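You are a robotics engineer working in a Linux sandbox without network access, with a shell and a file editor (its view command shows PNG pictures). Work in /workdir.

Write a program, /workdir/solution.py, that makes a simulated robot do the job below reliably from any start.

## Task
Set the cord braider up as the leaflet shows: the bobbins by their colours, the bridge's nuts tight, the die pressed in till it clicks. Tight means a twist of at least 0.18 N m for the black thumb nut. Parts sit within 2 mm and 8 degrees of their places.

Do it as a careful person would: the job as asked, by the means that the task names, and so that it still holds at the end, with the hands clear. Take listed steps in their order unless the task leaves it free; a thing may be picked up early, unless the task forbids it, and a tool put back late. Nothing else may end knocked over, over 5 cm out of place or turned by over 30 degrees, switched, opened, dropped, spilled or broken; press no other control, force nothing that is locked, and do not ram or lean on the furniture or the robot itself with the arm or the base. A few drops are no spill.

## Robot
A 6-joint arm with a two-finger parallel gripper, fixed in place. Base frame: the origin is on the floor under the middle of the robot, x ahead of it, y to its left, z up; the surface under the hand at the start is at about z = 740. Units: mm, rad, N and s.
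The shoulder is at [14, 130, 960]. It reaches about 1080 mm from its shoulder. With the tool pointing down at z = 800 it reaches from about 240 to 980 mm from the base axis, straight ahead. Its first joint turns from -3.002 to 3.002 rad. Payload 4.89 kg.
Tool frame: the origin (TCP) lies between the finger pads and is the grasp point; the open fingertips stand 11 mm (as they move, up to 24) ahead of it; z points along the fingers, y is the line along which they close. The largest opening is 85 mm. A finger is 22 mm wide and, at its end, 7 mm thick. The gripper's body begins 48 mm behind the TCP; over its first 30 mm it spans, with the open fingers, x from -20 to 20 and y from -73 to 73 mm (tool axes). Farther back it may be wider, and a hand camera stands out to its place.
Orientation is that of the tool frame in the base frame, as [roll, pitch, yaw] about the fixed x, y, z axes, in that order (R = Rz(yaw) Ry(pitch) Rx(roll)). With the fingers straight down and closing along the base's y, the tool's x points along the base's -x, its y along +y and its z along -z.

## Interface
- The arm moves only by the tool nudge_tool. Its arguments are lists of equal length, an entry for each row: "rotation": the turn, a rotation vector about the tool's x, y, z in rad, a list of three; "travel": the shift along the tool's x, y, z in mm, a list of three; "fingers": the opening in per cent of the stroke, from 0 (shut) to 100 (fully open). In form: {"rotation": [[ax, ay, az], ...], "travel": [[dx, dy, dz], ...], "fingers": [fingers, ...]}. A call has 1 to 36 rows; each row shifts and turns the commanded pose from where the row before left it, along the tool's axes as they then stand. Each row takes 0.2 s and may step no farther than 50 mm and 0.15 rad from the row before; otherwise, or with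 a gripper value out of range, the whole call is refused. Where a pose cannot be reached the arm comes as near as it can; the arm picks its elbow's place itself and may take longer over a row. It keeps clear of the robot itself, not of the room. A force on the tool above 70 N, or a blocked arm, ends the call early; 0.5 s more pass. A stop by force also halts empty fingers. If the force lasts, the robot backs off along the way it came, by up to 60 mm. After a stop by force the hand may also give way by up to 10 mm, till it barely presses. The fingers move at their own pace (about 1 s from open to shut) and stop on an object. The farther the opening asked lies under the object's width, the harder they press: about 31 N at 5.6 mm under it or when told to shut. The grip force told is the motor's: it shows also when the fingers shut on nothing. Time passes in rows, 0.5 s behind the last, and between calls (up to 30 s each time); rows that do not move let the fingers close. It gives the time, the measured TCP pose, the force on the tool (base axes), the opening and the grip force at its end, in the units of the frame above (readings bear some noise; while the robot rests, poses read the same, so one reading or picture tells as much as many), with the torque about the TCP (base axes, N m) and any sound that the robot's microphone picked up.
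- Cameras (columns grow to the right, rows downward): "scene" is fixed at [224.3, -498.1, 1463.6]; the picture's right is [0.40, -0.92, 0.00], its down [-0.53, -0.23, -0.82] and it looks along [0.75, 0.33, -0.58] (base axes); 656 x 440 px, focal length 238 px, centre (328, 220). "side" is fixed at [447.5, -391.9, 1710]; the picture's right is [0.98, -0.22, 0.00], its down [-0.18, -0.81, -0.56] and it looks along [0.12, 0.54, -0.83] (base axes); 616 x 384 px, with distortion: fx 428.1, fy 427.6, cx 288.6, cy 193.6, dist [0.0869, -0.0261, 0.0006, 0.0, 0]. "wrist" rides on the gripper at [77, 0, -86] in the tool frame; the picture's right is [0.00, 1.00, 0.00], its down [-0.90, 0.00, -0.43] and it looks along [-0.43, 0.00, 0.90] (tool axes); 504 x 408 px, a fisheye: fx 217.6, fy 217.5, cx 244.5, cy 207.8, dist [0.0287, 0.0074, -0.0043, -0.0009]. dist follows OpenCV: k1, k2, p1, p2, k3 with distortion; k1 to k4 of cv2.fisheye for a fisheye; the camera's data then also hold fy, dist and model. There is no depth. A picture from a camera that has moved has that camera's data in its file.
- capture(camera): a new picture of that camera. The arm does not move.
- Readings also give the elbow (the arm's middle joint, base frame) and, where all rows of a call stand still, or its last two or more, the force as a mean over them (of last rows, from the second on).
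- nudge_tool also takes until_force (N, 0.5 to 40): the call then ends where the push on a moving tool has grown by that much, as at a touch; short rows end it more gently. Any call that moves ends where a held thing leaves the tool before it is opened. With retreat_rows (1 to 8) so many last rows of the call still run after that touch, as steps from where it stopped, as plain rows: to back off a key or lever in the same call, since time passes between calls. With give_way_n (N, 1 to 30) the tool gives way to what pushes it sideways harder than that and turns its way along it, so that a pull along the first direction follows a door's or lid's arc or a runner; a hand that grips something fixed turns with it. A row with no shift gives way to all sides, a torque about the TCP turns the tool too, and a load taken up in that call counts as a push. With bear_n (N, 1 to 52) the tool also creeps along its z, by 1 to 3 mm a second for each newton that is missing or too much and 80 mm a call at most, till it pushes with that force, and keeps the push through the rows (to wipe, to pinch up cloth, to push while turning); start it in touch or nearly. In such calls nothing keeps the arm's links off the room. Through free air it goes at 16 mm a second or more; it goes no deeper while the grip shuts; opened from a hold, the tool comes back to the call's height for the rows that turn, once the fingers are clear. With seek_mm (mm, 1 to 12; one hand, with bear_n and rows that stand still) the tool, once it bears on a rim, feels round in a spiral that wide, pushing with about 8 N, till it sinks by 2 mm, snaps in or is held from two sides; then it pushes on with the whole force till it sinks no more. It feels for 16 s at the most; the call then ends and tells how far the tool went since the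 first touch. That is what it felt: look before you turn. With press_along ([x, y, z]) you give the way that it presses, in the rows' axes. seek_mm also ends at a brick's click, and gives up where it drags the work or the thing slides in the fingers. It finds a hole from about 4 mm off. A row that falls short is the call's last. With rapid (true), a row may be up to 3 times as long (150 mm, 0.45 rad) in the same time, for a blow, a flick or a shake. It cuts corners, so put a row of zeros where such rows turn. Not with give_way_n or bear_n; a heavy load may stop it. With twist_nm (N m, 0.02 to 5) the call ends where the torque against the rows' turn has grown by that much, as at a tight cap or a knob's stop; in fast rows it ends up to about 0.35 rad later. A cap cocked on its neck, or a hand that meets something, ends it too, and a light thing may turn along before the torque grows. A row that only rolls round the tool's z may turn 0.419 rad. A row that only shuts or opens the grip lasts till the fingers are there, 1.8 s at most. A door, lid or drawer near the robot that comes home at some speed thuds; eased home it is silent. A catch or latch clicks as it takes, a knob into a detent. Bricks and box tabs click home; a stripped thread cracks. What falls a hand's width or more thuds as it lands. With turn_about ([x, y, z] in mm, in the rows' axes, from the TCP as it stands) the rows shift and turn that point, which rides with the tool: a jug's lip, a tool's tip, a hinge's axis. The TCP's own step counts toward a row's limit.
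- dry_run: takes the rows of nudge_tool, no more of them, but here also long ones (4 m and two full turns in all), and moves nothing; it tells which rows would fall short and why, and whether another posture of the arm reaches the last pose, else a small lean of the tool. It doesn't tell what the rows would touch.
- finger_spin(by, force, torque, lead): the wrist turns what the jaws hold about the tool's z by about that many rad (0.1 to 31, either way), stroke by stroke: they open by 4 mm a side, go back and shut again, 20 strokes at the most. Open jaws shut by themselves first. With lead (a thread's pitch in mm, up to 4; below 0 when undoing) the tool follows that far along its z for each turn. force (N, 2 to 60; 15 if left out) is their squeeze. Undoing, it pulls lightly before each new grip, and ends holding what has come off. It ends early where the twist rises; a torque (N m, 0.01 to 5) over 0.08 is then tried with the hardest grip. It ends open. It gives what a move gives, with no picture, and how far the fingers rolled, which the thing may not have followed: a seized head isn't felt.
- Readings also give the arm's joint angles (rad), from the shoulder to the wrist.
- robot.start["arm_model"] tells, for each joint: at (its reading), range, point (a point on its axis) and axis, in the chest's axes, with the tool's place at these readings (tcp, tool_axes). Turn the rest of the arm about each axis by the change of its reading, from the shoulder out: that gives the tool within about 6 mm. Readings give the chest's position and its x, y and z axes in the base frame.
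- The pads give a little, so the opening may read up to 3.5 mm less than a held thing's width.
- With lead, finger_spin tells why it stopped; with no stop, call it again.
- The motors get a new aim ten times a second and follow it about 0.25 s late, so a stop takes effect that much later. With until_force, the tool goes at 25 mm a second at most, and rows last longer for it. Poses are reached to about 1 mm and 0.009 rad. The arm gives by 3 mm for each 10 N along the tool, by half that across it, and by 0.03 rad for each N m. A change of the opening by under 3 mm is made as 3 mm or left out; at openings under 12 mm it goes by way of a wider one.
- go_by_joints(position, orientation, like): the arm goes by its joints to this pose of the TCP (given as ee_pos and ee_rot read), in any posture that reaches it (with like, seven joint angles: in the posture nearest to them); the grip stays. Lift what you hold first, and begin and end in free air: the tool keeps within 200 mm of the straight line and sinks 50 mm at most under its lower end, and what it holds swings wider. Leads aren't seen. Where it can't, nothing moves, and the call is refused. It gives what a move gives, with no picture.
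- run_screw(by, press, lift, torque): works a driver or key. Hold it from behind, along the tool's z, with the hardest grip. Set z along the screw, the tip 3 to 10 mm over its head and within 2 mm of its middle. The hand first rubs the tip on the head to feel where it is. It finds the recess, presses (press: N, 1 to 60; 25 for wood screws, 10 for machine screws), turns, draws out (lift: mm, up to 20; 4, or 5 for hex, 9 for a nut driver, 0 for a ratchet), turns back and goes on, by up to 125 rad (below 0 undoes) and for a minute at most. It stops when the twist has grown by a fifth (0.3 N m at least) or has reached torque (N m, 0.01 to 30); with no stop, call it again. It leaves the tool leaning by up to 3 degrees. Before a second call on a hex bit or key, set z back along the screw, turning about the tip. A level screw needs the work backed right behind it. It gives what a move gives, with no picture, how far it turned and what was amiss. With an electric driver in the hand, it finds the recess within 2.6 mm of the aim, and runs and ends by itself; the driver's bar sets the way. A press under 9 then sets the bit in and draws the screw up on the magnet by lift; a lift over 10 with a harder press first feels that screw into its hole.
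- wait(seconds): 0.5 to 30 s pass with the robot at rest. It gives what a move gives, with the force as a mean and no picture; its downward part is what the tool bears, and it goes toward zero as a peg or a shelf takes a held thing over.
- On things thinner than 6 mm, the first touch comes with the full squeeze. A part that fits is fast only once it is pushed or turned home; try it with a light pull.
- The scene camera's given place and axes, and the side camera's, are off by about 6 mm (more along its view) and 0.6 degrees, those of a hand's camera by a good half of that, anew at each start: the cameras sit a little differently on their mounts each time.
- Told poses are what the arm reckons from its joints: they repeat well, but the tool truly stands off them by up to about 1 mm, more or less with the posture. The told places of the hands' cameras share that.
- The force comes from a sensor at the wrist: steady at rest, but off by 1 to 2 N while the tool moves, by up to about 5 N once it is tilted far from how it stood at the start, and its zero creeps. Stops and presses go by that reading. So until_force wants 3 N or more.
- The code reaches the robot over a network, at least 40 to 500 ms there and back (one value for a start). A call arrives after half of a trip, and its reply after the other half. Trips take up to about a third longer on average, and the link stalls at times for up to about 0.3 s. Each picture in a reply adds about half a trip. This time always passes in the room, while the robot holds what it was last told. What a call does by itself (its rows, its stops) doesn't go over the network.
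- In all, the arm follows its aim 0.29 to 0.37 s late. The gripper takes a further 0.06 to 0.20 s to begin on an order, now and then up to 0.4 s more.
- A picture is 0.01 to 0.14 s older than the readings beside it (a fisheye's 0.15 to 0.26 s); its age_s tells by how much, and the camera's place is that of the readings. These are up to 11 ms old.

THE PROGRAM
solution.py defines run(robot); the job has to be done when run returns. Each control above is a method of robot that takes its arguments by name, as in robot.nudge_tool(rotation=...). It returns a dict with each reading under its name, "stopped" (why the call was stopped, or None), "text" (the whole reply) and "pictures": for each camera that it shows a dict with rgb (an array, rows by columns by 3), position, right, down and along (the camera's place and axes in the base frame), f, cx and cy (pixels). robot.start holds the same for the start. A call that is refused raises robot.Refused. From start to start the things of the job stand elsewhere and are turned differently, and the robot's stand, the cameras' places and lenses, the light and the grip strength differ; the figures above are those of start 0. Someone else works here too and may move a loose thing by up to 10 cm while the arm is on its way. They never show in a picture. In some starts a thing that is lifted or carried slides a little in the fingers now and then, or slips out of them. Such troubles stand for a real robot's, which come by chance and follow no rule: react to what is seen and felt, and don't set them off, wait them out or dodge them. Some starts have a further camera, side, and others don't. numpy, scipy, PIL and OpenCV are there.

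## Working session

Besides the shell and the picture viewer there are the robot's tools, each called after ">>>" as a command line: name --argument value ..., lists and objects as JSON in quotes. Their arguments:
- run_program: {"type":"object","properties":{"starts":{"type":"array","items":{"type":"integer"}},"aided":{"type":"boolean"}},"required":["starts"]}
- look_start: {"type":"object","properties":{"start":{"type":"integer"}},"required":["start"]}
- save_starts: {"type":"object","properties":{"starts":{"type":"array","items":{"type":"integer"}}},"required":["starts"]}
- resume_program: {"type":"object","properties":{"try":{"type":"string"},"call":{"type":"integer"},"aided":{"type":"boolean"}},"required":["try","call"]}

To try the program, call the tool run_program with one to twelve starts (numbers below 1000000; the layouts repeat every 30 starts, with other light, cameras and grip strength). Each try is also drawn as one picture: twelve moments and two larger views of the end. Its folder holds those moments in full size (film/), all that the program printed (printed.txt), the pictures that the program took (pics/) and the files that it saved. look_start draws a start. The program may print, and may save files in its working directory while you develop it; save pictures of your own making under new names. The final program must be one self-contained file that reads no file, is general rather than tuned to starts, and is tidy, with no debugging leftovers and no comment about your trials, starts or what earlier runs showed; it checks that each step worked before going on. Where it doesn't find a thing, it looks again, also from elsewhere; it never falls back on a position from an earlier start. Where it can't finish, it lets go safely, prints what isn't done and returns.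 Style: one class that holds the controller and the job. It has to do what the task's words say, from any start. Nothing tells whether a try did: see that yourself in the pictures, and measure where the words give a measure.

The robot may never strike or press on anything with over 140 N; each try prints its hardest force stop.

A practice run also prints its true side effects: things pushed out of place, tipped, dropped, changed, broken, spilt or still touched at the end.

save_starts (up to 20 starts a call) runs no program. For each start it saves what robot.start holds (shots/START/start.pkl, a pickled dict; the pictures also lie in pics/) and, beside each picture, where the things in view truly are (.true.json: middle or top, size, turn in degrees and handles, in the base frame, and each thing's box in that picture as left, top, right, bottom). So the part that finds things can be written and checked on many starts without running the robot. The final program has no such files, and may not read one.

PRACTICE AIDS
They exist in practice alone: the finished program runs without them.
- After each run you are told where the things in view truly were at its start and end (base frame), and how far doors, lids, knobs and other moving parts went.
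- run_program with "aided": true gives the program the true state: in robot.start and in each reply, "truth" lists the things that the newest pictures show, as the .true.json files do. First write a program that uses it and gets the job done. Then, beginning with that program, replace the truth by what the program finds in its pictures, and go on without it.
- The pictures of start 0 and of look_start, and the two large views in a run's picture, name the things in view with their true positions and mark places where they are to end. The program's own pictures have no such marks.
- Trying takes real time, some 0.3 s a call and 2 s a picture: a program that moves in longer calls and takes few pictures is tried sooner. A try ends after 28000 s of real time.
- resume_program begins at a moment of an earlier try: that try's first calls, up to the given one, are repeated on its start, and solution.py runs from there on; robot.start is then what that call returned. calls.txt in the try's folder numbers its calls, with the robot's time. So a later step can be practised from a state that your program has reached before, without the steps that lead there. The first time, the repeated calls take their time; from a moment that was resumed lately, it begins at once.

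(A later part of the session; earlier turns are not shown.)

```bash
cd /workdir; sed -n 1,440p b_job.py
```

```text
# ---------------------------------------------------------------- the job

# Camera places over the bench: x, y, z, heading and pitch under the horizon in degrees.
MIDDLE_VIEW = (-130, 0, 1090, 0, 64.5)
LEFT_VIEWS = [(-150, 230, 1070, 0, 64.5), (-10, 270, 1070, -40, 66), (-10, 130, 1090, 50, 64.5)]
RIGHT_VIEWS = [(-30, -190, 1080, 70, 64.5), (-120, -230, 1040, 0, 64.5)]
LEAFLET_VIEWS = [(-150, -60, 1010, 0, 38), (40, -90, 1010, 0, 52)]
SPARE_VIEWS = [(-20, -120, 1070, -45, 64.5), (60, 150, 1080, 10, 64.5), (-300, 150, 1070, 0, 70),
               (-300, -150, 1070, 0, 70)]
BRAIDER_VIEWS = [(-70, -100, 1070, 50, 64.5), (-70, 100, 1070, -50, 64.5)]

COUNTS = dict({colour: 2 for colour in COLOURS}, bridge=1, nut=2, die=1)
OPEN, PER_CENT = 85.0, 1 / .86
MATCH = .5          # least support for a part to count as seen
TRIES = 24          # handlings of one part before giving up
APPROACH = 65.0     # the hand comes and leaves this far along its axis
THREAD = 6.0        # a nut screws down this far
TWISTS = (.3,) * 4 + (.22,) * 3     # N m asked of a nut, call by call; less once the pads seem to slip


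class BraiderSetup:
    """Drives the arm through the leaflet's steps. A step that goes amiss raises RuntimeError."""

    def __init__(self, robot):
        self.robot = robot
        self.opening, self.heard = OPEN, ''
        self.note(robot.start)
        self.aim = self.tool
        self.shoulder = np.array(robot.start['chest position']) + 60 * np.array(robot.start['chest axes'][0])
        self.mount, self.cast = np.eye(4), None
        self.bench, self.furniture = None, {}
        self.loose, self.seated, self.held = [], [], None
        self.views, self.phantoms, self.failed_grasps = [], [], []

    # ------------------------------------------------------------ moving

    def note(self, reply):
        self.tool = frame(reply['ee_pos'], Rotation.from_euler('xyz', reply['ee_rot']).as_matrix())
        self.width, self.roll = reply['gripper_width'], reply['joint angles'][-1]
        self.heard += str(reply.get('heard') or '')
        return reply

    def nudge(self, turns, shifts, **options):
        """Runs rows and tells why they stopped, if they did."""
        fingers = 0.0 if self.held else min(100.0, self.opening * PER_CENT + 1.2 * (self.opening == OPEN))
        reply = self.note(self.robot.nudge_tool(
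            rotation=np.asarray(turns, float).tolist(), travel=np.asarray(shifts, float).tolist(),
            fingers=[fingers] * len(turns), **options))
        if self.held and (self.width < self.held.width - 8 or 'left the tool' in (reply['stopped'] or '')):
            kind, self.held, self.aim = self.held.kind, None, self.tool
            raise RuntimeError(f'the {kind} part is not in the fingers')
        return reply['stopped']

    def stay(self, **options):
        stopped = self.nudge([np.zeros(3)] * (2 if options else 1), [np.zeros(3)] * (2 if options else 1), **options)
        if options:
            self.aim = self.tool
        return stopped

    def follow(self, path, **options):
        for first in range(0, len(path), 36):
            poses = np.concatenate([self.aim[None], path[first:first + 36]])
            steps = np.linalg.inv(poses[:-1]) @ poses[1:]
            stopped = self.nudge(Rotation.from_matrix(steps[:, :3, :3]).as_rotvec(), steps[:, :3, 3], **options)
            self.aim = self.tool if stopped else poses[-1]
            if stopped:
                return stopped
        return None

    def line(self, goal, **options):
        return self.follow(between(self.aim, goal, self.shoulder), **options)

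    def line_up(self, goal):
        """Goes to a pose in free air and takes out what the arm stands off it."""
        for _ in range(2):
            self.aim = self.tool
            self.line(goal)
            if apart(self.tool, goal) < .7 and abs(self.tool - goal)[:3, :3].max() < .005:
                break

    def set_opening(self, opening):
        self.held, self.opening = None, opening
        self.stay()

    def travel(self, goal, opening=None):
        """Goes to a pose by the lowest way that keeps clear of everything known, and sets the opening."""
        self.aim = self.tool
        opening = self.opening if opening is None else opening
        path, split = self.route(goal, opening)
        stopped = self.follow(path[:split])
        if not stopped and opening != self.opening:
            self.set_opening(opening)
        stopped = stopped or self.follow(path[split:])
        if stopped or apart(self.tool, goal) > 8:
            raise RuntimeError(f'the arm stopped on its way ({stopped})')

    # ------------------------------------------------------------ planning

    def on_bench(self, pose):
        """A pose's place in the bench frame."""
        return carry(np.linalg.inv(self.bench), pose[:3, 3])

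    def on_braider(self, pose):
        return math.hypot(*self.on_bench(pose)[:2]) < 135 and pose[2, 3] > BASE_TOP

    def spindles(self):
        """The spindles' places on the floor, counterclockwise from the leaflet's side."""
        angles = np.radians(22.5 + 45 * np.arange(8))
        return self.bench @ frame(SPINDLE_RING * np.c_[np.cos(angles), np.sin(angles), 0 * angles])

    def neighbours(self):
        """Solids round what stands to the right of the work: a board, the parts on it and another leaflet."""
        return [block(self.bench, (-150, -900, TABLE), (132, NEIGHBOUR_Y + 3, 780)),
                block(self.bench, (-60, -900, TABLE), (132, NEIGHBOUR_Y - 10, 830)),
                block(self.bench @ self.leaflet_guess(155, NEIGHBOUR_Y - 290), (-160, -235, -150), (155, 235, 4))]

    def obstacles(self, without=()):
        """Everything known as solids, the table first."""
        bench = self.bench
        solids = [block(bench, (-900, -1500, 0), (900, 900, TABLE)),
                  block(bench, (-1500, WALL_Y, 0), (900, 900, 2500)), *self.neighbours(),
                  block(bench, (-110, -135, TABLE), (110, 135, BASE_TOP)), rod(bench, 105, TABLE, DISC)]
        for side in (-1, 1):
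            solids += [rod(bench, 7, TABLE, SHOULDER, 0, side * POST_Y),
                       rod(bench, 3, SHOULDER - 6, STUD_TOP, 0, side * POST_Y)]
            solids += [rod(bench, 11, TABLE - 17, TABLE + 5, x, side * 143) for x in (-75, 75)]
        for spindle in self.spindles():
            solids += [rod(spindle, 11, DISC - 10, CARRIER_TOP), rod(spindle, 4, DISC, SPINDLE_TOP)]
        for name, pose in self.furniture.items():
            if name == 'leaflet':
                solids.append(block(pose, (-160, -215, -80), (155, 215, 4)))
            elif name == 'bobbin_board':
                solids += solids_of(name, pose) + [rod(pose, 4, 0, 18, *peg)
                                                   for peg in lattice((-99, -33, 33, 99), (-32, 32))]
            else:
                solids += solids_of(name, pose) + [block(pose, (39, -45, 0), (71, -13, 14))]
                solids += [block(pose, (x - 8, 9, 0), (x + 8, 45, 14)) for x in (-65, 65)]
        if 'leaflet' not in self.furniture:
            solids.append(block(bench @ self.leaflet_guess(150, 0), (-160, -350, -80), (155, 350, 4)))
        for part in self.loose + self.seated:
            if not any(part is other for other in without):
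                solids += solids_of(part.kind, part.pose)
        return solids

    def room(self, tools, opening, solids, laden=False):
        """The gap that arm and hand keep at each tool pose; negative where they touch or can't reach."""
        spheres = hand_spheres(opening)
        if laden:
            spheres = np.r_[spheres, spheres_of(solids_of(self.held.kind, self.held.grip))]
        arm, links = posture(tools, self.shoulder), arm_spheres()
        room = np.where((arm.spare > 0) & (abs(arm.roll) < 2.95), 0.0, -99.0)
        for some in (spheres[::-7], spheres):
            able = room > -7
            if able.any():
                centres = [carry(tools[able], some[:, :3]), arm.end[able, None] + links[:, :4] @ arm.ways[able]]
                room[able] = gaps(np.concatenate(centres, 1), np.r_[some[:, 3], links[:, 4]], solids)
        return room

    def way_round(self, start, goal, radius):
        """Points that lead a carried part low round the braider's front and up beside its seat."""
        if not radius or self.on_braider(start) or not self.on_braider(goal):
            return []
        first, last = (np.clip(math.atan2(y, -x), -2, 2) for x, y, _ in map(self.on_bench, (start, goal)))
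        angles = np.linspace(first, np.clip(first, -1.2, 1.2) if self.held.kind == 'die' else last, 8)[[*range(8), -1]]
        return carry(self.bench, np.c_[-radius * np.cos(angles), radius * np.sin(angles),
                                       [start[2, 3]] * 8 + [max(start[2, 3], goal[2, 3])]])

    def route(self, goal, opening):
        """Tool poses from here to a goal, and after how many of them there is room to change the opening."""
        start, home, solids = self.aim, carry(self.bench, (-200, 0, 0)), self.obstacles()
        before, after = (self.held.width,) * 2 if self.held else (self.opening, opening)

        def raised(pose, height, pull):
            toward = (home - pose[:3, 3]) * (1, 1, 0)
            return shifted(pose, Z * max(height - pose[2, 3], 0) + unit(toward) * min(pull, np.linalg.norm(toward)))

        laden = bool(self.held)
        ends = [(pose, self.room(pose[None], width, solids, laden)[0]) for pose, width in ((start, before), (goal, after))]
        heights = (0, 835, 870, 910, 950, 990, 1040, 1100)
        detours = laden and self.held.kind != 'bridge' and self.on_braider(goal)
        courses = [*itertools.product(heights, (185, 230) if detours else ()), *itertools.product(heights, [0])]
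        best = Record(slack=-4.0, path=None)
        for backs, pulls, (height, radius) in itertools.product(
                ((0, 0), (70, 0), (0, 70)), ((0, 0), (70, 70), (180, 0), (0, 180), (180, 180), (500, 500)), courses):
            out, over = backed(start, backs[0]), backed(goal, backs[1])
            corners = [start, out, raised(out, height, pulls[0]), raised(over, height, pulls[1]), over, goal]
            legs = [between(a, b, self.shoulder, self.way_round(a, b, radius))
                    for a, b in zip(corners, corners[1:]) if abs(a - b).max() > 1e-6] or [goal[None]]
            path = np.concatenate([np.concatenate([leg, leg[-1:]]) for leg in legs])[:-1]
            checked = np.repeat(np.concatenate([start[None], path]), 2, 0)[:-1]
            checked[1::2, :3, 3] = (checked[1::2] + path)[:, :3, 3] / 2
            needed = np.minimum(15, np.minimum(*(room + .1 * np.linalg.norm((checked - pose)[:, :3, 3], axis=1)
                                                 for pose, room in ends)))
            slack = {width: self.room(checked, width, solids, laden) - needed for width in {before, after}}
            slacks = np.minimum(np.minimum.accumulate(slack[before]), np.minimum.accumulate(slack[after][::-1])[::-1])
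            slacks = np.minimum(slacks[::2], 0)
            if slacks.max() > best.slack:
                best = Record(slack=slacks.max(), path=path, split=int(slacks.argmax()))
            if best.slack > -1:
                break
        if best.path is None:
            raise RuntimeError('no clear way for the arm')
        return best.path, best.split

    def choose(self, tools, costs, room_of):
        """Index of the tool pose with the least cost, counting scant room as a cost; None if none is free."""
        arm = posture(tools, self.shoulder)
        costs = costs + .6 * np.maximum(abs(arm.roll) - 1.6, 0) + .05 * np.maximum(25 - arm.spare, 0)
        order = np.argsort(costs)
        order = order[((arm.spare > 0) & (abs(arm.roll) < 2.9) & np.isfinite(costs))[order]]
        best, best_cost = None, math.inf
        for first in range(0, len(order), 120):
            batch = order[first:first + 120]
            if costs[batch[0]] >= best_cost:
                break
            room = room_of(batch)
            total = np.where(room > 0, costs[batch] + 6 * np.exp(-np.maximum(room, 0) / 3), math.inf)
            if total.min() < best_cost:
                best, best_cost = batch[total.argmin()], total.min()
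        return best

    def least_room(self, stages):
        """The least room for each of some hand moves over their stages (tool poses, opening, solids)."""
        room = self.room(*stages[0])
        for tools, opening, solids in stages[1:]:
            free = room > 0
            if free.any():
                room[free] = np.minimum(room[free], self.room(tools[free], opening, solids))
        return room

    def work_room(self, tools, width, opening, solids, lift):
        """Least room while the hand comes along its axis, shuts or opens, and rises by a lift."""
        return self.least_room([(backed(tools, back), opening, solids) for back in (0, 20, 40, APPROACH)]
                               + [(shifted(tools, Z * lift * share), width, solids) for share in (0, .5, 1)])

    def plan_grasp(self, part, without=()):
        """The best way to take a part, as if some others were gone; None if the hand has no room."""
        kind, solids = part.kind, self.obstacles([part, *without])
        if kind == 'bridge':
            pose = part.pose @ frame(axes=turn(X * math.pi * (part.pose[2, 2] < 0)))
            families = [(bridge_grips(), 11, (0,)), (bridge_grips(), 6, (0,))]
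        else:
            lean = lean_of(part.pose[:3, 2] * (-1 if kind in COLOURS and part.pose[2, 2] < 0 else 1))
            pose = frame(part.pose[:3, 3], turn(lean) @ turn(Z * math.atan2(-lean[0], lean[1])))
            families = [(side_grips(kind, 7.5), 11, (0,)), (side_grips(kind, 2.5), 6, (0,))]
            families += [(end_grips(), spare, (0,)) for spare in (11, 6) if kind in COLOURS]
            families += [(side_grips(kind, 5), 12, (-.3, -.17, .17, .3))]
        pinned = tilt_of(pose) < 25 and kind in COLOURS
        lifts = [SPINDLE_TOP - CARRIER_TOP + 8] if pinned and self.on_braider(pose) else [50, 20 if pinned else 6]
        for (family, spare, skews), lift in itertools.product(families, lifts):
            width, pad = family.width, frame(Z * (fingertip(family.width) - 8))
            skewed = pad @ frame(axes=turn(np.outer(skews, X))) @ np.linalg.inv(pad)
            tools = (pose @ family.grips[:, None] @ skewed).reshape(-1, 4, 4)
            lean = 180 - tilt_of(tools)
            costs = (np.add.outer(family.costs, 10 * np.abs(skews)).ravel() + (lean / 35) ** 2 + 6 * abs(tools[:, 2, 1])
                     + np.where((lean > 75) | (abs(tools[:, 2, 1]) > .8), math.inf, 0)
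                     + sum(15 * kinship(tools, failed) for failed in self.failed_grasps))
            best = self.choose(tools, costs, lambda i: self.work_room(tools[i], width, width + spare, solids, lift))
            if best is not None:
                index = best // len(skews)
                return Record(part=part, pose=pose, tool=tools[best], grip=np.linalg.inv(family.grips[index]), lift=lift,
                              width=width, opening=width + spare, tilt=family.tilts[index], seats=family.seats[index])
        return None

    def plan_put(self, places, lift, costs=0.0):
        """The best of some poses for the held part that the hand can bring it to from above."""
        tools, solids = places @ np.linalg.inv(self.held.grip), self.obstacles()
        width, swing = self.held.width, np.linalg.norm((tools - self.tool)[:, :3, :3], axis=(1, 2))
        best = self.choose(tools, costs + .4 * swing, lambda i: self.work_room(tools[i], width, width + 11, solids, lift))
        return None if best is None else places[best]

    def plan_slide(self, part):
        """First and last tool pose of a move with the shut fingers that gets a part into the open.

        The bridge is drawn lengthwise by its top; other parts are pushed from the side.
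        """
        count, random = 6000, np.random.default_rng(len(self.loose) + int(abs(part.pose[0, 3]) * 10))
        body, others = spheres_of(solids_of(part.kind, part.pose)), self.obstacles([part])
        bottom, radius = (body[:, 2] - body[:, 3]).min(), body[0, 3]
        walls = [s for s in others if s.pose[2, 3] + abs(s.pose[2, :3]) @ s.half > bottom + 6]
        if part.kind == 'bridge':
            along = random.choice((-1, 1), (count, 1)) * part.pose[:3, 0]
            ways = turn(np.outer(np.arctan2(along[:, 1], along[:, 0]) + random.normal(0, .1, count), Z))
            runs = random.uniform(40, 220, (count, 1))
            tips = part.pose[:3, 3] + along * random.uniform(20, 126, (count, 1)) + Z * (radius + 8)
        else:
            ways, runs = turn(np.outer(random.uniform(0, 2 * math.pi, count), Z)), random.uniform(12, 45, (count, 1))
            tips = body[random.integers(len(body), size=count), :3] + np.einsum('nij,nj->ni', ways, random.uniform(
                (-radius - 22, -.6 * radius, -.6 * radius), (-radius / 2 - 7, .6 * radius, .7 * radius), (count, 3)))
        moves = ways[:, :, 0] * runs
        axes = (turn(random.normal(0, .4, (count, 3)) * (1, 1, 0)) @ ways
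                @ turn(np.outer(random.integers(4, size=count) * math.pi / 2, Z)) @ DOWN)
        firsts = backed(frame(tips, axes), fingertip(0))
        lasts = shifted(firsts, moves + 8 * unit(moves))
        some, ends = body[::1 + len(body) // 25], part.pose[:3, 3] + moves
        squeeze = np.min([gaps(some[:, :3] + share * moves[:, None], some[:, 3], walls, 5)
                          for share in (.3, .6, 1)], 0) - min(gaps(some[None, :, :3], some[:, 3], walls)[0], 0)
        costs = (-gaps(ends[:, None], np.zeros(1), walls, 40) / 4 + np.maximum(-squeeze, 0) + runs[:, 0] / runs.max()
                 + (tips[:, 2] - part.pose[2, 3]) / 10 + np.linalg.norm(ends - self.shoulder, axis=1) / 30
                 + np.where(carry(np.linalg.inv(self.bench), ends)[:, 0] > FRONT_X + 170, 0, math.inf))
        solids = self.obstacles()
        best = self.choose(firsts, costs + ((180 - tilt_of(firsts)) / 30) ** 2, lambda i: self.least_room(
            [(backed(firsts[i], back), 0, solids) for back in (0, 15, 35, APPROACH)] + [(backed(lasts[i], 40), 0, others)]
            + [(firsts[i] + share * (lasts[i] - firsts[i]), 0, others) for share in (.25, .5, .75, 1)]))
        return None if best is None else (firsts[best], lasts[best])

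    # ------------------------------------------------------------ looking

    def look(self):
        """A settled picture from the wrist camera."""
        self.note(self.robot.wait(seconds=.5))
        reply = self.robot.capture(camera='wrist')
        self.heard += str(reply.get('heard') or '')
        view = make_view(reply['pictures']['wrist'])
        view.tool, view.pose, view.cast = self.tool, view.told @ self.mount, self.cast
        mask_hand(view, self.tool, self.width)
        return view

    def tool_for_camera(self, position, heading, pitch):
        """The tool pose that puts the camera at a point, with heading on the bench and pitch in degrees."""
        camera = np.array([77.0, 0, -86])
        axes = self.bench[:3, :3] @ turn(Z * math.radians(heading)) @ turn(Y * math.radians(pitch - 64.5)) @ DOWN
        return frame(position - axes @ camera, axes)

    def tour(self, stations):
        """Pictures from those of the stations that the arm can take up."""
        views = []
        for *place, heading, pitch in stations:
            tools = np.array([self.tool_for_camera(carry(self.bench, np.add(place, (back, 0, 0))), heading * share, pitch)
                              for back in (0, -50, -100) for share in (1, .6)])
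            free = np.flatnonzero(self.room(tools, OPEN, self.obstacles()) > 10)
            if len(free):
                self.travel(tools[free[0]], OPEN)
                views.append(self.look())
        return views

    def spot_braider(self, pictures):
        """Score and rough bench frame from the braider's green base."""
        best, pitch, corner = (-1.0, None), 5.0, np.array([-500.0, -1200.0])
        xs, ys = np.arange(corner[0], 1250, pitch), np.arange(corner[1], 1200, pitch)
        points = lattice(xs, ys, [BASE_TOP - 4]).reshape(len(xs), len(ys), 3)
        for view in map(make_view, pictures):
            ahead = (points - view.pose[:3, 3]) @ view.pose[:3, 2] > 100
            green = sample(likeness(view, 'green'), project(view, points)) * ahead
            score, place, yaw = find_rectangle(green, pitch, (220, 270), 105)
            place = np.r_[place + corner, 0]
            if score > best[0]:
                best = score, frame(place, turn(Z * (yaw + math.pi * (turn(Z * yaw)[:, 0] @ place < 0))))
        return best

    def find_braider(self):
        """Finds the braider, calibrates the wrist camera on it, and keeps the pictures of the bench."""
        pictures, start = self.robot.start['pictures'].values(), self.tool
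        for swing in (0, .5, -.5, 1, -1):
            if swing:
                about = frame(self.shoulder) @ frame(axes=turn(Z * swing)) @ frame(-self.shoulder)
                self.line(about @ start)
                pictures = [self.robot.capture(camera=name)['pictures'][name] for name in ('wrist', 'scene')]
            score, self.bench = self.spot_braider(pictures)
            views = self.tour([MIDDLE_VIEW]) if score > .15 else []
            score, disc = lock_disc(views[0], shifted(self.bench, Z * DISC), 45, 10) if views else (0, None)
            if score > .18:
                self.bench = shifted(disc, -Z * DISC)
                views = self.tour(LEFT_VIEWS[::-1]) + views + self.tour(RIGHT_VIEWS + LEAFLET_VIEWS)
                disc, mount, misfit = calibrate(views, disc)
                if misfit < .4:
                    self.bench, self.mount, self.views = shifted(disc, -Z * disc[2, 3]), mount, views
                    self.take_cast()
                    return
            if views:
                self.travel(start)
        raise RuntimeError('the braider was not found')

    def take_cast(self):
        """Takes the camera's colour cast from the bare table in front of the braider."""
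        points = carry(self.bench, lattice(np.arange(-300, -130, 10), np.arange(-150, 150, 10), [TABLE]))[None]
        logs = np.concatenate([np.log(sample(view.rgb, pixels)[sample(view.clear, pixels) > .9] + 4)
                               for view in self.views for pixels in [project(view, points)]])
        self.cast = np.median(logs - logs.mean(1, keepdims=True), 0)
        for view in self.views:
            view.cast = self.cast

    @staticmethod
    def leaflet_guess(x, y):
        """The leaflet's pose on the bench, with its lower edge's middle at x, y."""
        return frame((x, y, TABLE), turn(-Y * LEAFLET_LEAN)) @ frame(X * SHAPES['leaflet'].size[0] / 2)

    def find_furniture(self):
        """Finds the two boards that the parts are kept on, and the leaflet."""
        for name, y_range in (('bobbin_board', (100, WALL_Y)), ('bridge_board', (NEIGHBOUR_Y + 10, -100))):
            pitch, size = 3.0, SHAPES[name].size
            xs, ys = np.arange(-450, 330, pitch), np.arange(*y_range, pitch)
            points = carry(self.bench, lattice(xs, ys, [TABLE + size[2]])).reshape(len(xs), len(ys), 3)
            _, place, yaw = find_rectangle(paint_map(self.views, PAINT[name], points), pitch, size[:2])
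            yaw = (yaw + math.pi / 2) % math.pi - math.pi / 2
            pose = self.bench @ frame((xs[0] + place[0], ys[0] + place[1], TABLE + size[2] / 2), turn(Z * yaw))
            views = best_views(self.views, pose[:3, 3], 3)
            if views:
                pose = refine(views, name, pose, freedom([5 * X, 5 * Y], [.03 * Z]), (6, 3, 1.5, .5))[0]
                if support(views, name, pose) > .25:
                    self.furniture[name] = pose
        views = self.views[-2:] + self.views[:3]
        guesses = self.bench @ np.array([self.leaflet_guess(x, y) for x, y in
                                         lattice(np.arange(130, 220, 6), np.arange(-200, 200, 8))])
        pose = guesses[merit(views, 'leaflet', guesses, 8).argmax()]
        self.furniture['leaflet'] = refine(views, 'leaflet', pose, freedom([6 * X, 6 * Y], [.03 * Z]), (8, 4, 2))[0]

    def read_leaflet(self):
        """The colour for each spindle, from the leaflet's picture of the braider from above."""
        views, pose = self.views[-1:], self.furniture['leaflet'] @ frame((-103, -101, 0))
        for distance in (210, 170, 240, None):
            pose = refine(views, 'plan', pose, freedom(5 * pose[:3, :2].T), (4, 2, 1))[0]
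            angles = np.radians(22.5 + 45 * np.arange(8))
            spots = (23 * np.c_[np.cos(angles), np.sin(angles), 0 * angles])[:, None] + lattice((-1, 1), (-1, 1), [0])
            logs = np.log(sample(balance(views[0])[0], project(views[0], carry(pose, spots))).mean(1))
            hues = -np.diff(logs, axis=1)
            hues -= np.array(HUES['paper'][:2])
            misfit = np.array([np.linalg.norm(hues - .6 * np.array(HUES[colour][:2]), axis=1) for colour in COLOURS])
            pattern = misfit.argmin(0)
            if (np.bincount(pattern, minlength=4) == 2).all():
                return [COLOURS[i] for i in pattern]
            if distance:
                place = self.on_bench(pose) + distance * np.array([-.6, 0, .8])
                views = self.tour([(*place, 0, 52)]) or views
        raise RuntimeError('the leaflet could not be read')

    def unhidden(self, views, point, without=()):
        """The views without what posts, spindles and known parts hide at a point."""
        slender = [s for s in self.obstacles(without) if np.sort(s.half)[1] < 16 and apart(s.pose, frame(point)) < 250
                   and gaps(point[None, None], np.zeros(1), [s])[0] > 1]
        return [shaded(view, spheres_of(slender), point) for view in views] if slender else views

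    def missing(self, kind):
        return COUNTS[kind] - sum(part.kind == kind for part in self.loose + self.seated)

    def search_bridge(self):
        xs, ys = np.arange(-400, 300, 6.0), np.arange(NEIGHBOUR_Y - 20, WALL_Y, 6.0)
        points = carry(self.bench, lattice(np.arange(TABLE + 6, STUD_TOP + 20, 7), xs, ys)[:, [1, 2, 0]])
```

```bash
cd /workdir; sed -n 440,880p b_job.py
```

```text
        points = carry(self.bench, lattice(np.arange(TABLE + 6, STUD_TOP + 20, 7), xs, ys)[:, [1, 2, 0]])
        paint = paint_map(self.views, 'bridge', points.reshape(-1, len(ys), 3)).ravel()
        points = points[np.argsort(-paint)[:250]]
        views = best_views(self.views, np.median(points, 0), 4)
        if len(views) > 1:
            pose = fit_bridge(views, points)
            if support(views, 'bridge', pose) > MATCH:
                self.loose.append(Record(kind='bridge', pose=pose, checked=tilt_of(pose) < .1))

    def search(self, kind, everywhere, least):
        """Adds the loose turned parts of a kind that the kept pictures show with at least some support."""
        bobbin, missing = kind in COLOURS, self.missing(kind)
        xs, ys = np.arange(-480, 340, 4.0), np.arange(NEIGHBOUR_Y - 120 * everywhere, WALL_Y - 12, 4.0)
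        zs = np.arange(755, 890 if everywhere else 780, 11) if bobbin else np.arange(749, 920 if everywhere else 760, 8)
        taken = [solid for part in self.loose + self.seated for solid in solids_of(part.kind, part.pose)]
        covers, size, found = spheres_of(taken) if taken and everywhere else np.zeros((0, 4)), 2.2 if bobbin else 1.3, []
        for z in zs:
            points = carry(self.bench, lattice(xs, ys, [z])).reshape(len(xs), len(ys), 3)
            paint = paint_map([shaded(view, covers[covers[:, 2] > z - 4]) for view in self.views], kind, points)
            peaks = cv2.GaussianBlur(paint, (0, 0), size) - .8 * cv2.GaussianBlur(paint, (0, 0), 3 * size)
            borne = (z < 800) | (np.linalg.norm((points - self.bench[:3, 3])[..., :2], axis=-1) < 150)
            found.append(np.c_[points[borne & (peaks > .12)], peaks[borne & (peaks > .12)]])
        spots, found = np.concatenate(found), []
        taken += [block(self.furniture['leaflet'], (-175, -222, -150), (155, 222, 8)), *self.neighbours(),
                  block(self.bench, (-112, -137, 0), (112, 137, BASE_TOP if everywhere else 900))]
        taken += [rod(frame(part.pose[:3, 3]), 12, -15, 15) for part in self.phantoms if part.kind == kind]
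        for _ in range(missing + 3 + 5 * everywhere):
            spots, taken = spots[gaps(spots[:, None, :3], np.zeros(1), taken) > 3] if len(spots) else spots, []
            if not len(spots) or sum(match > MATCH + .15 for match, _ in found) >= missing:
                break
            point = spots[spots[:, 3].argmax(), :3]
            taken.append(rod(frame(point), 14, -30, 30))
            views = best_views(self.unhidden(self.views, point), point, 4)
            if len(views) > 1:
                pose = fit_part(views, kind, point, 3)
                match = support(views, kind, pose)
                if match > least and all(apart(pose, other) > 18 for other in [
                        *(part.pose for part in self.loose + self.seated), *(fit[1] for fit in found)]):
                    found.append((match, pose))
                    taken.append(rod(pose, SHAPES[kind].radius + 10, SHAPES[kind].low - 10, SHAPES[kind].high + 10))
        self.loose += [Record(kind=kind, pose=pose, checked=bobbin and tilt_of(pose) < 1, match=match)
                       for match, pose in sorted(found, key=lambda fit: -fit[0])[:missing]]

    def take_stock(self):
        """Finds all loose parts in the kept pictures, and looks from more places for any that are missing."""
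        self.loose = []
        for everywhere, stations, margin in ((False, [], .11), (True, BRAIDER_VIEWS, .11), (True, SPARE_VIEWS, 0)):
            if any(map(self.missing, COUNTS)):
                self.views += self.tour(stations)
            for kind in filter(self.missing, COUNTS):
                if kind == 'bridge':
                    self.search_bridge()
                else:
                    self.search(kind, everywhere, MATCH + margin * (kind not in COLOURS))

    def look_round(self):
        self.views = self.tour(LEFT_VIEWS[::-1] + [MIDDLE_VIEW] + RIGHT_VIEWS)
        self.take_stock()

    def inspect(self, part):
        """Looks at a part closely from up to three sides and fits its pose anew."""
        middle, solids, views = part.pose[:3, 3], self.obstacles(), []
        headings, pitches, distances = lattice(np.arange(-180, 180, 15), (45, 55, 64.5, 78), (170, 210, 260)).T
        sights = np.c_[np.cos(np.radians(headings)), np.sin(np.radians(headings)), -np.tan(np.radians(pitches))]
        sights = unit(sights) @ self.bench[:3, :3].T
        tools = np.array([self.tool_for_camera(middle - d * s, h, p)
                          for d, s, h, p in zip(distances, sights, headings, pitches)])
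        lines = middle - sights[:, None] * np.arange(20, 170, 10)[:, None]
        costs = (np.maximum(10 - gaps(lines, np.zeros(15), self.obstacles([part])), 0) / 2
                 + (distances - 170) / 40 + abs(pitches - 45) / 20)
        for _ in range(3):
            swing = np.linalg.norm((tools - self.tool)[:, :3, :3], axis=(1, 2))
            best = self.choose(tools, costs + .4 * swing, lambda i: self.room(tools[i], OPEN, solids) - 8)
            if best is None:
                break
            self.travel(tools[best], OPEN)
            views.append(self.look())
            costs = costs + 3 * np.maximum(np.cos(np.radians(headings - headings[best])), 0) ** 2
        part.checked = True
        if views:
            views = self.unhidden(views, middle, [part])
            if part.kind == 'bridge':
                part.pose = fit_bridge(views, carry(part.pose, lattice(np.arange(-120, 121, 20), [0], [0])))
            else:
                part.pose = fit_part(views, part.kind, middle, 16)
            if support(views, part.kind, part.pose) < MATCH - .05:
                self.phantoms.append(Record(kind=part.kind, pose=frame(middle)))
                raise RuntimeError(f'the {part.kind} part is not where it was')

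    def sees(self, kind, pose, without=()):
        """A part's pose as a new picture shows it near the given one, or None if it isn't there."""
        views = self.unhidden([self.look()], pose[:3, 3], without)
        shifts = 2 * turn(lean_of(unit(views[0].pose[:3, 3] - pose[:3, 3])))[:, :2].T
        fit = refine(views, kind, pose, freedom(shifts, [.01 * Z] * (kind == 'bridge')))[0]
        match = support(views, kind, fit)
        return fit if match > MATCH - .12 and apart(fit, pose) < 5 else None

    def check_grip(self):
        """Measures how far the held part has slid in the fingers; tells whether that is much."""
        view, held = self.look(), self.held
        pose, (x, y, z) = self.tool @ held.grip, self.tool[:3, :3].T
        downs = unit(np.array([-Z + y[2] * y, self.tool[:3, :3] @ held.down]))
        slides = np.arange(-1.5, 26 if held.kind in COLOURS else 10, .5)
        poses = shifted(pose, (downs[:, None] * slides[:, None]).reshape(-1, 3))
        fit = poses[(merit([view], held.kind, poses, 1) - np.tile(abs(slides), 2) / 4).argmax()]
        if held.kind == 'bridge':
            fit = refine([view], 'bridge', fit, freedom([x], [.04 * y]), (2, 1, .5))[0]
        held.grip = np.linalg.inv(self.tool) @ fit
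        return apart(fit, pose) > 4 or fit[:3, 2] @ pose[:3, 2] < math.cos(.06)

    # ------------------------------------------------------------ handling

    def pick(self, grasp):
        """Takes a loose part and lifts it."""
        part = grasp.part
        self.travel(backed(grasp.tool, APPROACH), grasp.opening)
        pose = self.sees(part.kind, grasp.pose, [part])
        if pose is None:
            raise RuntimeError(f'the {part.kind} part is not where it was')
        tool = pose @ np.linalg.inv(grasp.pose) @ grasp.tool
        self.failed_grasps.append(tool)
        self.line_up(backed(tool, 32))
        if self.line(tool, until_force=6) and apart(self.tool, tool) > 3:
            raise RuntimeError(f'the hand met something over the {part.kind} part')
        self.loose = [other for other in self.loose if other is not part]
        grip = shifted(grasp.grip, carry(np.linalg.inv(self.tool), tool[:3, 3]) * (1, 0, 1))
        self.held = Record(kind=part.kind, width=grasp.width, grip=grip, tilt=grasp.tilt, down=-tool[2, :3] * (1, 0, 1))
        self.stay()
        if self.width > grasp.width + 4:
            raise RuntimeError(f'the {part.kind} part is askew in the fingers')
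        stopped = self.line(shifted(self.aim, Z * grasp.lift), until_force=20)
        if stopped or grasp.lift < 50 and self.line(backed(self.aim, APPROACH), until_force=20):
            self.let_go()
            raise RuntimeError(f'the {part.kind} part is caught')
        self.failed_grasps.pop()

    def poses_for(self, position, tilt=0.0, most=1.3):
        """Poses at a place for the held part, turned all ways about the vertical, the fingers side by side.

        The part comes as near to a tilt in degrees as a greatest lean of the hand allows.
        """
        grip, headings = self.held.grip, turn(np.outer(np.radians(np.arange(0, 360, 10)), Z))
        pitch = math.atan2(grip[0, 2], -grip[2, 2])
        if self.held.kind in COLOURS and abs(pitch) > math.pi / 2:
            pitch -= math.copysign(math.pi, pitch)
        lean = 0.0 if abs(grip[1, 2]) > .7 else pitch - math.copysign(math.radians(tilt), pitch)
        return frame(position, headings @ turn(Y * np.clip(lean, -most, most)) @ DOWN @ grip[:3, :3])

    def height_over(self, place):
        return (self.tool @ self.held.grip)[2, 3] - place[2, 3]

    def lower(self, place, force=4):
        """Lowers the held part toward a place till it touches; gives how far over the place it then is."""
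        self.line(shifted(place @ np.linalg.inv(self.held.grip), -7 * Z), until_force=force)
        return self.height_over(place)

    def feel_in(self, place, force):
        """Feels the held part onto its pin or into its hole; gives how far over the place it then is."""
        self.stay(bear_n=force, seek_mm=4, press_along=(-self.tool[2, :3]).tolist())
        return self.height_over(place)

    def let_go(self):
        self.set_opening(self.held.width + 11)
        self.line(backed(self.aim, APPROACH))

    def plan_spot(self):
        """A pose for the held part on, or just over, a free spot of the table."""
        kind = self.held.kind
        spots = carry(self.bench, lattice((-180, -220, -260), np.arange(-200, 250, 40), [TABLE + 45]))
        free = gaps(spots[:, None], np.zeros(1), self.obstacles()[1:], 80)
        ranks = np.linalg.norm(spots - self.tool[:3, 3], axis=1) / 200 + (80 - free) / 10
        for most, rise in itertools.product((1.3, 1.05, .8, 0), (2, 8, 16)):
            places = np.concatenate([self.poses_for(spot, self.held.tilt, most) for spot in spots[np.argsort(ranks)[:8]]])
            places[:, 2, 3] = TABLE + rise + (-SHAPES[kind].low if kind == 'bridge' else reach_down(kind, places))
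            costs = np.repeat(np.sort(ranks)[:8], len(places) // 8)
            place = self.plan_put(places, 40, costs + 20 * (kind == 'bridge') * abs(places[:, :3, 0] @ self.bench[:3, 0]))
            if place is not None:
                return place
        raise RuntimeError(f'there is no spot for the {kind} part')

    def set_down(self):
        """Sets the held part on the table, to be taken anew."""
        self.check_grip()
        kind, place = self.held.kind, self.plan_spot()
        self.travel(shifted(place, 25 * Z) @ np.linalg.inv(self.held.grip))
        self.lower(shifted(place, -13 * Z), 3)
        pose = self.tool @ self.held.grip
        self.let_go()
        if kind == 'bridge':
            pose = frame(np.r_[pose[:2, 3], TABLE - SHAPES[kind].low], turn(Z * math.atan2(pose[1, 0], pose[0, 0])))
        self.loose.append(Record(kind=kind, pose=pose, checked=kind == 'bridge'))

    def make_way(self, part):
        """Gives the hand room at a part: moves a loose one that is in the way, or slides the part free."""
        others = [other for other in self.loose if other is not part]
        wanted = self.plan_grasp(part, others) if others else None
        for other in others if wanted else []:
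            solids = solids_of(other.kind, other.pose)
            if self.work_room(wanted.tool[None], wanted.width, wanted.opening, solids, wanted.lift)[0] < 1:
                grasp = self.plan_grasp(other)
                if grasp:
                    self.pick(grasp)
                    return self.set_down()
        slide = self.plan_slide(part)
        if slide is None:
            raise RuntimeError(f'the hand has no room at the {part.kind} part')
        first, last = slide
        self.travel(backed(first, APPROACH), 0)
        self.line_up(backed(first, 32))
        if not self.line(first, until_force=6) or apart(self.tool, first) < 10:
            if part.kind != 'bridge':
                self.line(last, until_force=12)
            elif self.line(shifted(self.aim, -16 * Z), until_force=3):
                steps = np.linspace(0, (last - first)[:3, 3], 31)[1:]
                self.follow(shifted(np.array([self.aim] * len(steps)), steps), bear_n=6,
                            press_along=(-self.aim[2, :3]).tolist())
                self.aim = self.tool
        self.line(backed(self.aim, 40), until_force=12)
        return self.look_round()

    def recover(self):
        """Leaves the hand empty and in free air."""
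        self.aim = self.tool
        with contextlib.suppress(RuntimeError):
            if self.held:
                self.line(shifted(self.aim, Z * 30), until_force=10)
                self.set_down()
        with contextlib.suppress(RuntimeError):
            if self.held:
                self.line(shifted(self.aim, Z * (TABLE - self.aim[2, 3])), until_force=4)
                self.let_go()
        if self.room(self.tool[None], self.opening, self.obstacles())[0] < 12:
            self.line(backed(self.aim, 45), until_force=15)

    # ------------------------------------------------------------ seating

    def hover(self, seat, lift):
        """Brings the held part over its seat; gives its pose in the seat, or None if the hand has no room."""
        for _ in range(3):
            places = self.poses_for(seat[:3, 3])
            if self.held.kind == 'bridge':
                level = frame(axes=turn(X * math.pi * (places[0, 2, 2] < 0)))
                places = seat @ frame(axes=turn(np.outer((0, math.pi), Z))) @ level
            place = self.plan_put(places, lift + 8)
            if place is None:
                return None
            self.travel(shifted(place, Z * (lift + 8)) @ np.linalg.inv(self.held.grip))
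            if not self.check_grip():
                break
        self.line_up(shifted(place, Z * lift) @ np.linalg.inv(self.held.grip))
        return place

    def insert(self, seat, depth, offsets=((0, 0), (0, 0))):
        """Lowers the held part by a depth onto its pins or into its hole; tells whether it went."""
        kind = self.held.kind
        for x, y in offsets:
            place = self.hover(shifted(seat, self.bench[:3, :3] @ (x, y, 0)), depth + 6)
            if place is None:
                return False
            enough, height = min(depth / 2, 20 if kind in COLOURS else 6), self.lower(place, 5)
            if height > enough and kind != 'bridge':
                height = self.feel_in(place, 7)
            if height < enough and (kind != 'nut' or height > -5):
                return True
            self.line(shifted(self.aim, Z * (depth + 14 - height)))
        return False

    def place(self, kind, seat):
        """Brings the held part into its seat and lets it go; tells whether that worked."""
        if kind == 'nut':
            if not self.insert(shifted(seat, Z * THREAD), 8):
                return False
            rows = max(1, min(10, int((2.9 - self.roll) / .3)))
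            self.nudge([.3 * Z] * rows, [np.zeros(3)] * rows, bear_n=5)
            self.aim = self.tool
            self.set_opening(self.held.width + 11)
            return True
        if kind == 'die':
            placed = self.insert(seat, 6)
            if placed:
                self.stay(bear_n=24)
        elif kind == 'bridge':
            placed = self.insert(seat, STUD_TOP - SHOULDER, ((0, 0), (0, 0), (0, 1.5), (0, -1.5), (1.5, 0), (-1.5, 0)))
        else:
            placed = self.insert(seat, SPINDLE_TOP - CARRIER_TOP)
        if placed:
            self.let_go()
        return placed

    def go_over(self, point, opening):
        """Brings the upright hand to where its fingertips are just over a point."""
        tools = frame(point + Z * (fingertip(opening) + 12), turn(np.outer(np.radians(np.arange(0, 360, 10)), Z)) @ DOWN)
        solids, swing = self.obstacles(), np.linalg.norm((tools - self.tool)[:, :3, :3], axis=(1, 2))
        best = self.choose(tools, swing, lambda i: self.room(tools[i], opening, solids))
        if best is None:
            raise RuntimeError('the hand has no room over the bridge')
        self.travel(tools[best], opening)
        self.line_up(tools[best])

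    def tighten(self, seat):
        """Screws down the nut that stands on a stud till the twist has risen twice in a row."""
        shape = SHAPES['nut']
        if np.linalg.norm((self.tool - seat)[:2, 3]) > 4 or self.tool[2, 3] > seat[2, 3] + 45:
            self.go_over(seat[:3, 3] + Z * (shape.high + THREAD), 2 * shape.radius + 11)
        self.line(frame(np.r_[self.aim[:2, 3], seat[2, 3] + shape.high + fingertip(2 * shape.radius) - 5.5],
                        self.aim[:3, :3]), until_force=6)
        stops = []
        for twist in TWISTS:
            stops.append(self.note(self.robot.finger_spin(by=31, lead=1, torque=twist, force=15))['stopped'] or '')
            tight = sum('twist' in stop for stop in stops[-2:]) == 2
            if tight or stops[-1] and 'twist' not in stops[-1]:
                break
        self.aim = self.tool
        self.line(backed(self.aim, APPROACH))
        if not tight:
            raise RuntimeError(f'the nut did not come tight ({stops[-1]})')

    def press_home(self, seat):
        """Presses the die with the shut fingertips, unless its click has been heard."""
        for force in (30, 40):
            if not self.clicked():
                self.go_over(seat[:3, 3] + Z * (SHAPES['die'].high + 8), 0)
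                self.line(shifted(self.aim, -Z * 24), until_force=5)
                if self.tool[2, 3] - fingertip(0) < seat[2, 3] + SHAPES['die'].high + 4:
                    self.stay(bear_n=force)
                self.line(backed(self.aim, APPROACH))
        if not self.clicked():
            raise RuntimeError('the die did not click')

    def clicked(self):
        return 'snap' in self.heard or 'click' in self.heard

    def fetch(self, kind, seat):
        """Does one handling that gets a part of a kind nearer to its seat; tells whether it is in."""
        parts = sorted((part for part in self.loose if part.kind == kind), key=lambda part: (
            not self.on_braider(part.pose), not part.checked, apart(part.pose, self.tool)))
        if not parts:
            self.phantoms = []
            raise RuntimeError(f'no {kind} part was found')
        for part in parts[:1] if self.on_braider(parts[0].pose) else parts:
            if not part.checked:
                self.inspect(part)
            off = part.pose[:3, 3] - seat[:3, 3] - Z * THREAD / 2 * (kind == 'nut')
            if math.hypot(*off[:2]) < 3 and abs(off[2]) < (6 if kind == 'nut' else 3.5):
                self.loose = [other for other in self.loose if other is not part]
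                return True
            grasp = self.plan_grasp(part)
            if grasp:
                self.pick(grasp)
                if grasp.seats and self.place(kind, seat):
                    if kind != 'nut' and self.sees(kind, seat) is None:
                        raise RuntimeError(f'the {kind} part is not in its seat')
                    return True
                self.set_down()
                return False
        self.make_way(parts[0])
        return False

    def fit(self, kind, seat):
        """Gets one part of a kind home in its seat, looking round anew whenever something goes amiss."""
        lost, self.heard, self.failed_grasps, troubles = False, '', [], []
        for _ in range(TRIES):
            try:
                if lost:
                    self.recover()
                    self.look_round()
                lost = False
                if self.fetch(kind, seat):
                    if kind == 'nut':
                        self.tighten(seat)
                    if kind == 'die':
                        self.press_home(seat)
                    self.seated.append(Record(kind=kind, pose=seat))
                    return
                troubles = []
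            except (RuntimeError, self.robot.Refused) as trouble:
                lost, troubles = True, troubles[-5:] + [str(trouble)]
                if troubles.count(str(trouble)) == 6:
                    break
                print('Trying again:', trouble)
        raise RuntimeError(f'the {kind} part could not be fitted')

    def review(self):
        """Looks over the braider; a part that isn't in its seat counts as loose again."""
        views, seated = self.tour([MIDDLE_VIEW] + BRAIDER_VIEWS), []
        for part in self.seated:
            shown = self.unhidden(views, part.pose[:3, 3], [part])
            fit = refine(shown, part.kind, part.pose, freedom([X, Y] + [2 * Z] * (part.kind == 'nut')), (2, 1, .5))[0]
            if support(shown, part.kind, fit) > MATCH - .2 and fit[2, 3] < part.pose[2, 3] + THREAD / 2:
                seated.append(part)
        if len(seated) < len(self.seated):
            self.seated = seated
            self.look_round()

    # ------------------------------------------------------------ the leaflet's steps

    def steps(self, pattern):
        """The leaflet's steps in their order: each part's kind and its pose when fitted."""
        bobbins = [(colour, shifted(spindle, Z * (CARRIER_TOP - BOBBIN.low))) for colour in COLOURS
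                   for spindle, wanted in zip(self.spindles(), pattern) if wanted == colour]
        top = SHOULDER + SHAPES['bridge'].size[2]
        return (bobbins + [('bridge', self.bench @ frame(Z * (SHOULDER + top) / 2, turn(Z * math.pi / 2)))]
                + [('nut', self.bench @ frame((0, y, top - SHAPES['nut'].low))) for y in (-POST_Y, POST_Y)]
                + [('die', self.bench @ frame(Z * (top - SHAPES['die'].steps[0][1])))])

    def work_through(self, steps):
        """Does those of the steps that aren't done, till a look over the braider shows them all done."""
        for attempt in range(4):
            left = [(kind, seat) for kind, seat in steps if not any(part.pose is seat for part in self.seated)]
            if not left:
                return
            for kind, seat in left if attempt < 3 else []:
                self.fit(kind, seat)
            self.review()
        raise RuntimeError('parts do not stay in their seats')

    def run(self):
        try:
            self.find_braider()
            self.find_furniture()
            steps = self.steps(self.read_leaflet())
            self.take_stock()
            self.work_through([step for step in steps if step[0] in COLOURS])
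            self.work_through(steps)
            print('The braider is set up.')
        except (RuntimeError, self.robot.Refused) as trouble:
            left = [kind for kind, count in COUNTS.items()
                    for _ in range(count - sum(part.kind == kind for part in self.seated))]
            print(f'Stopped: {trouble}. Not fitted: {", ".join(left) or "nothing"}.')
            if self.bench is not None:
                self.recover()


def run(robot):
    BraiderSetup(robot).run()
```

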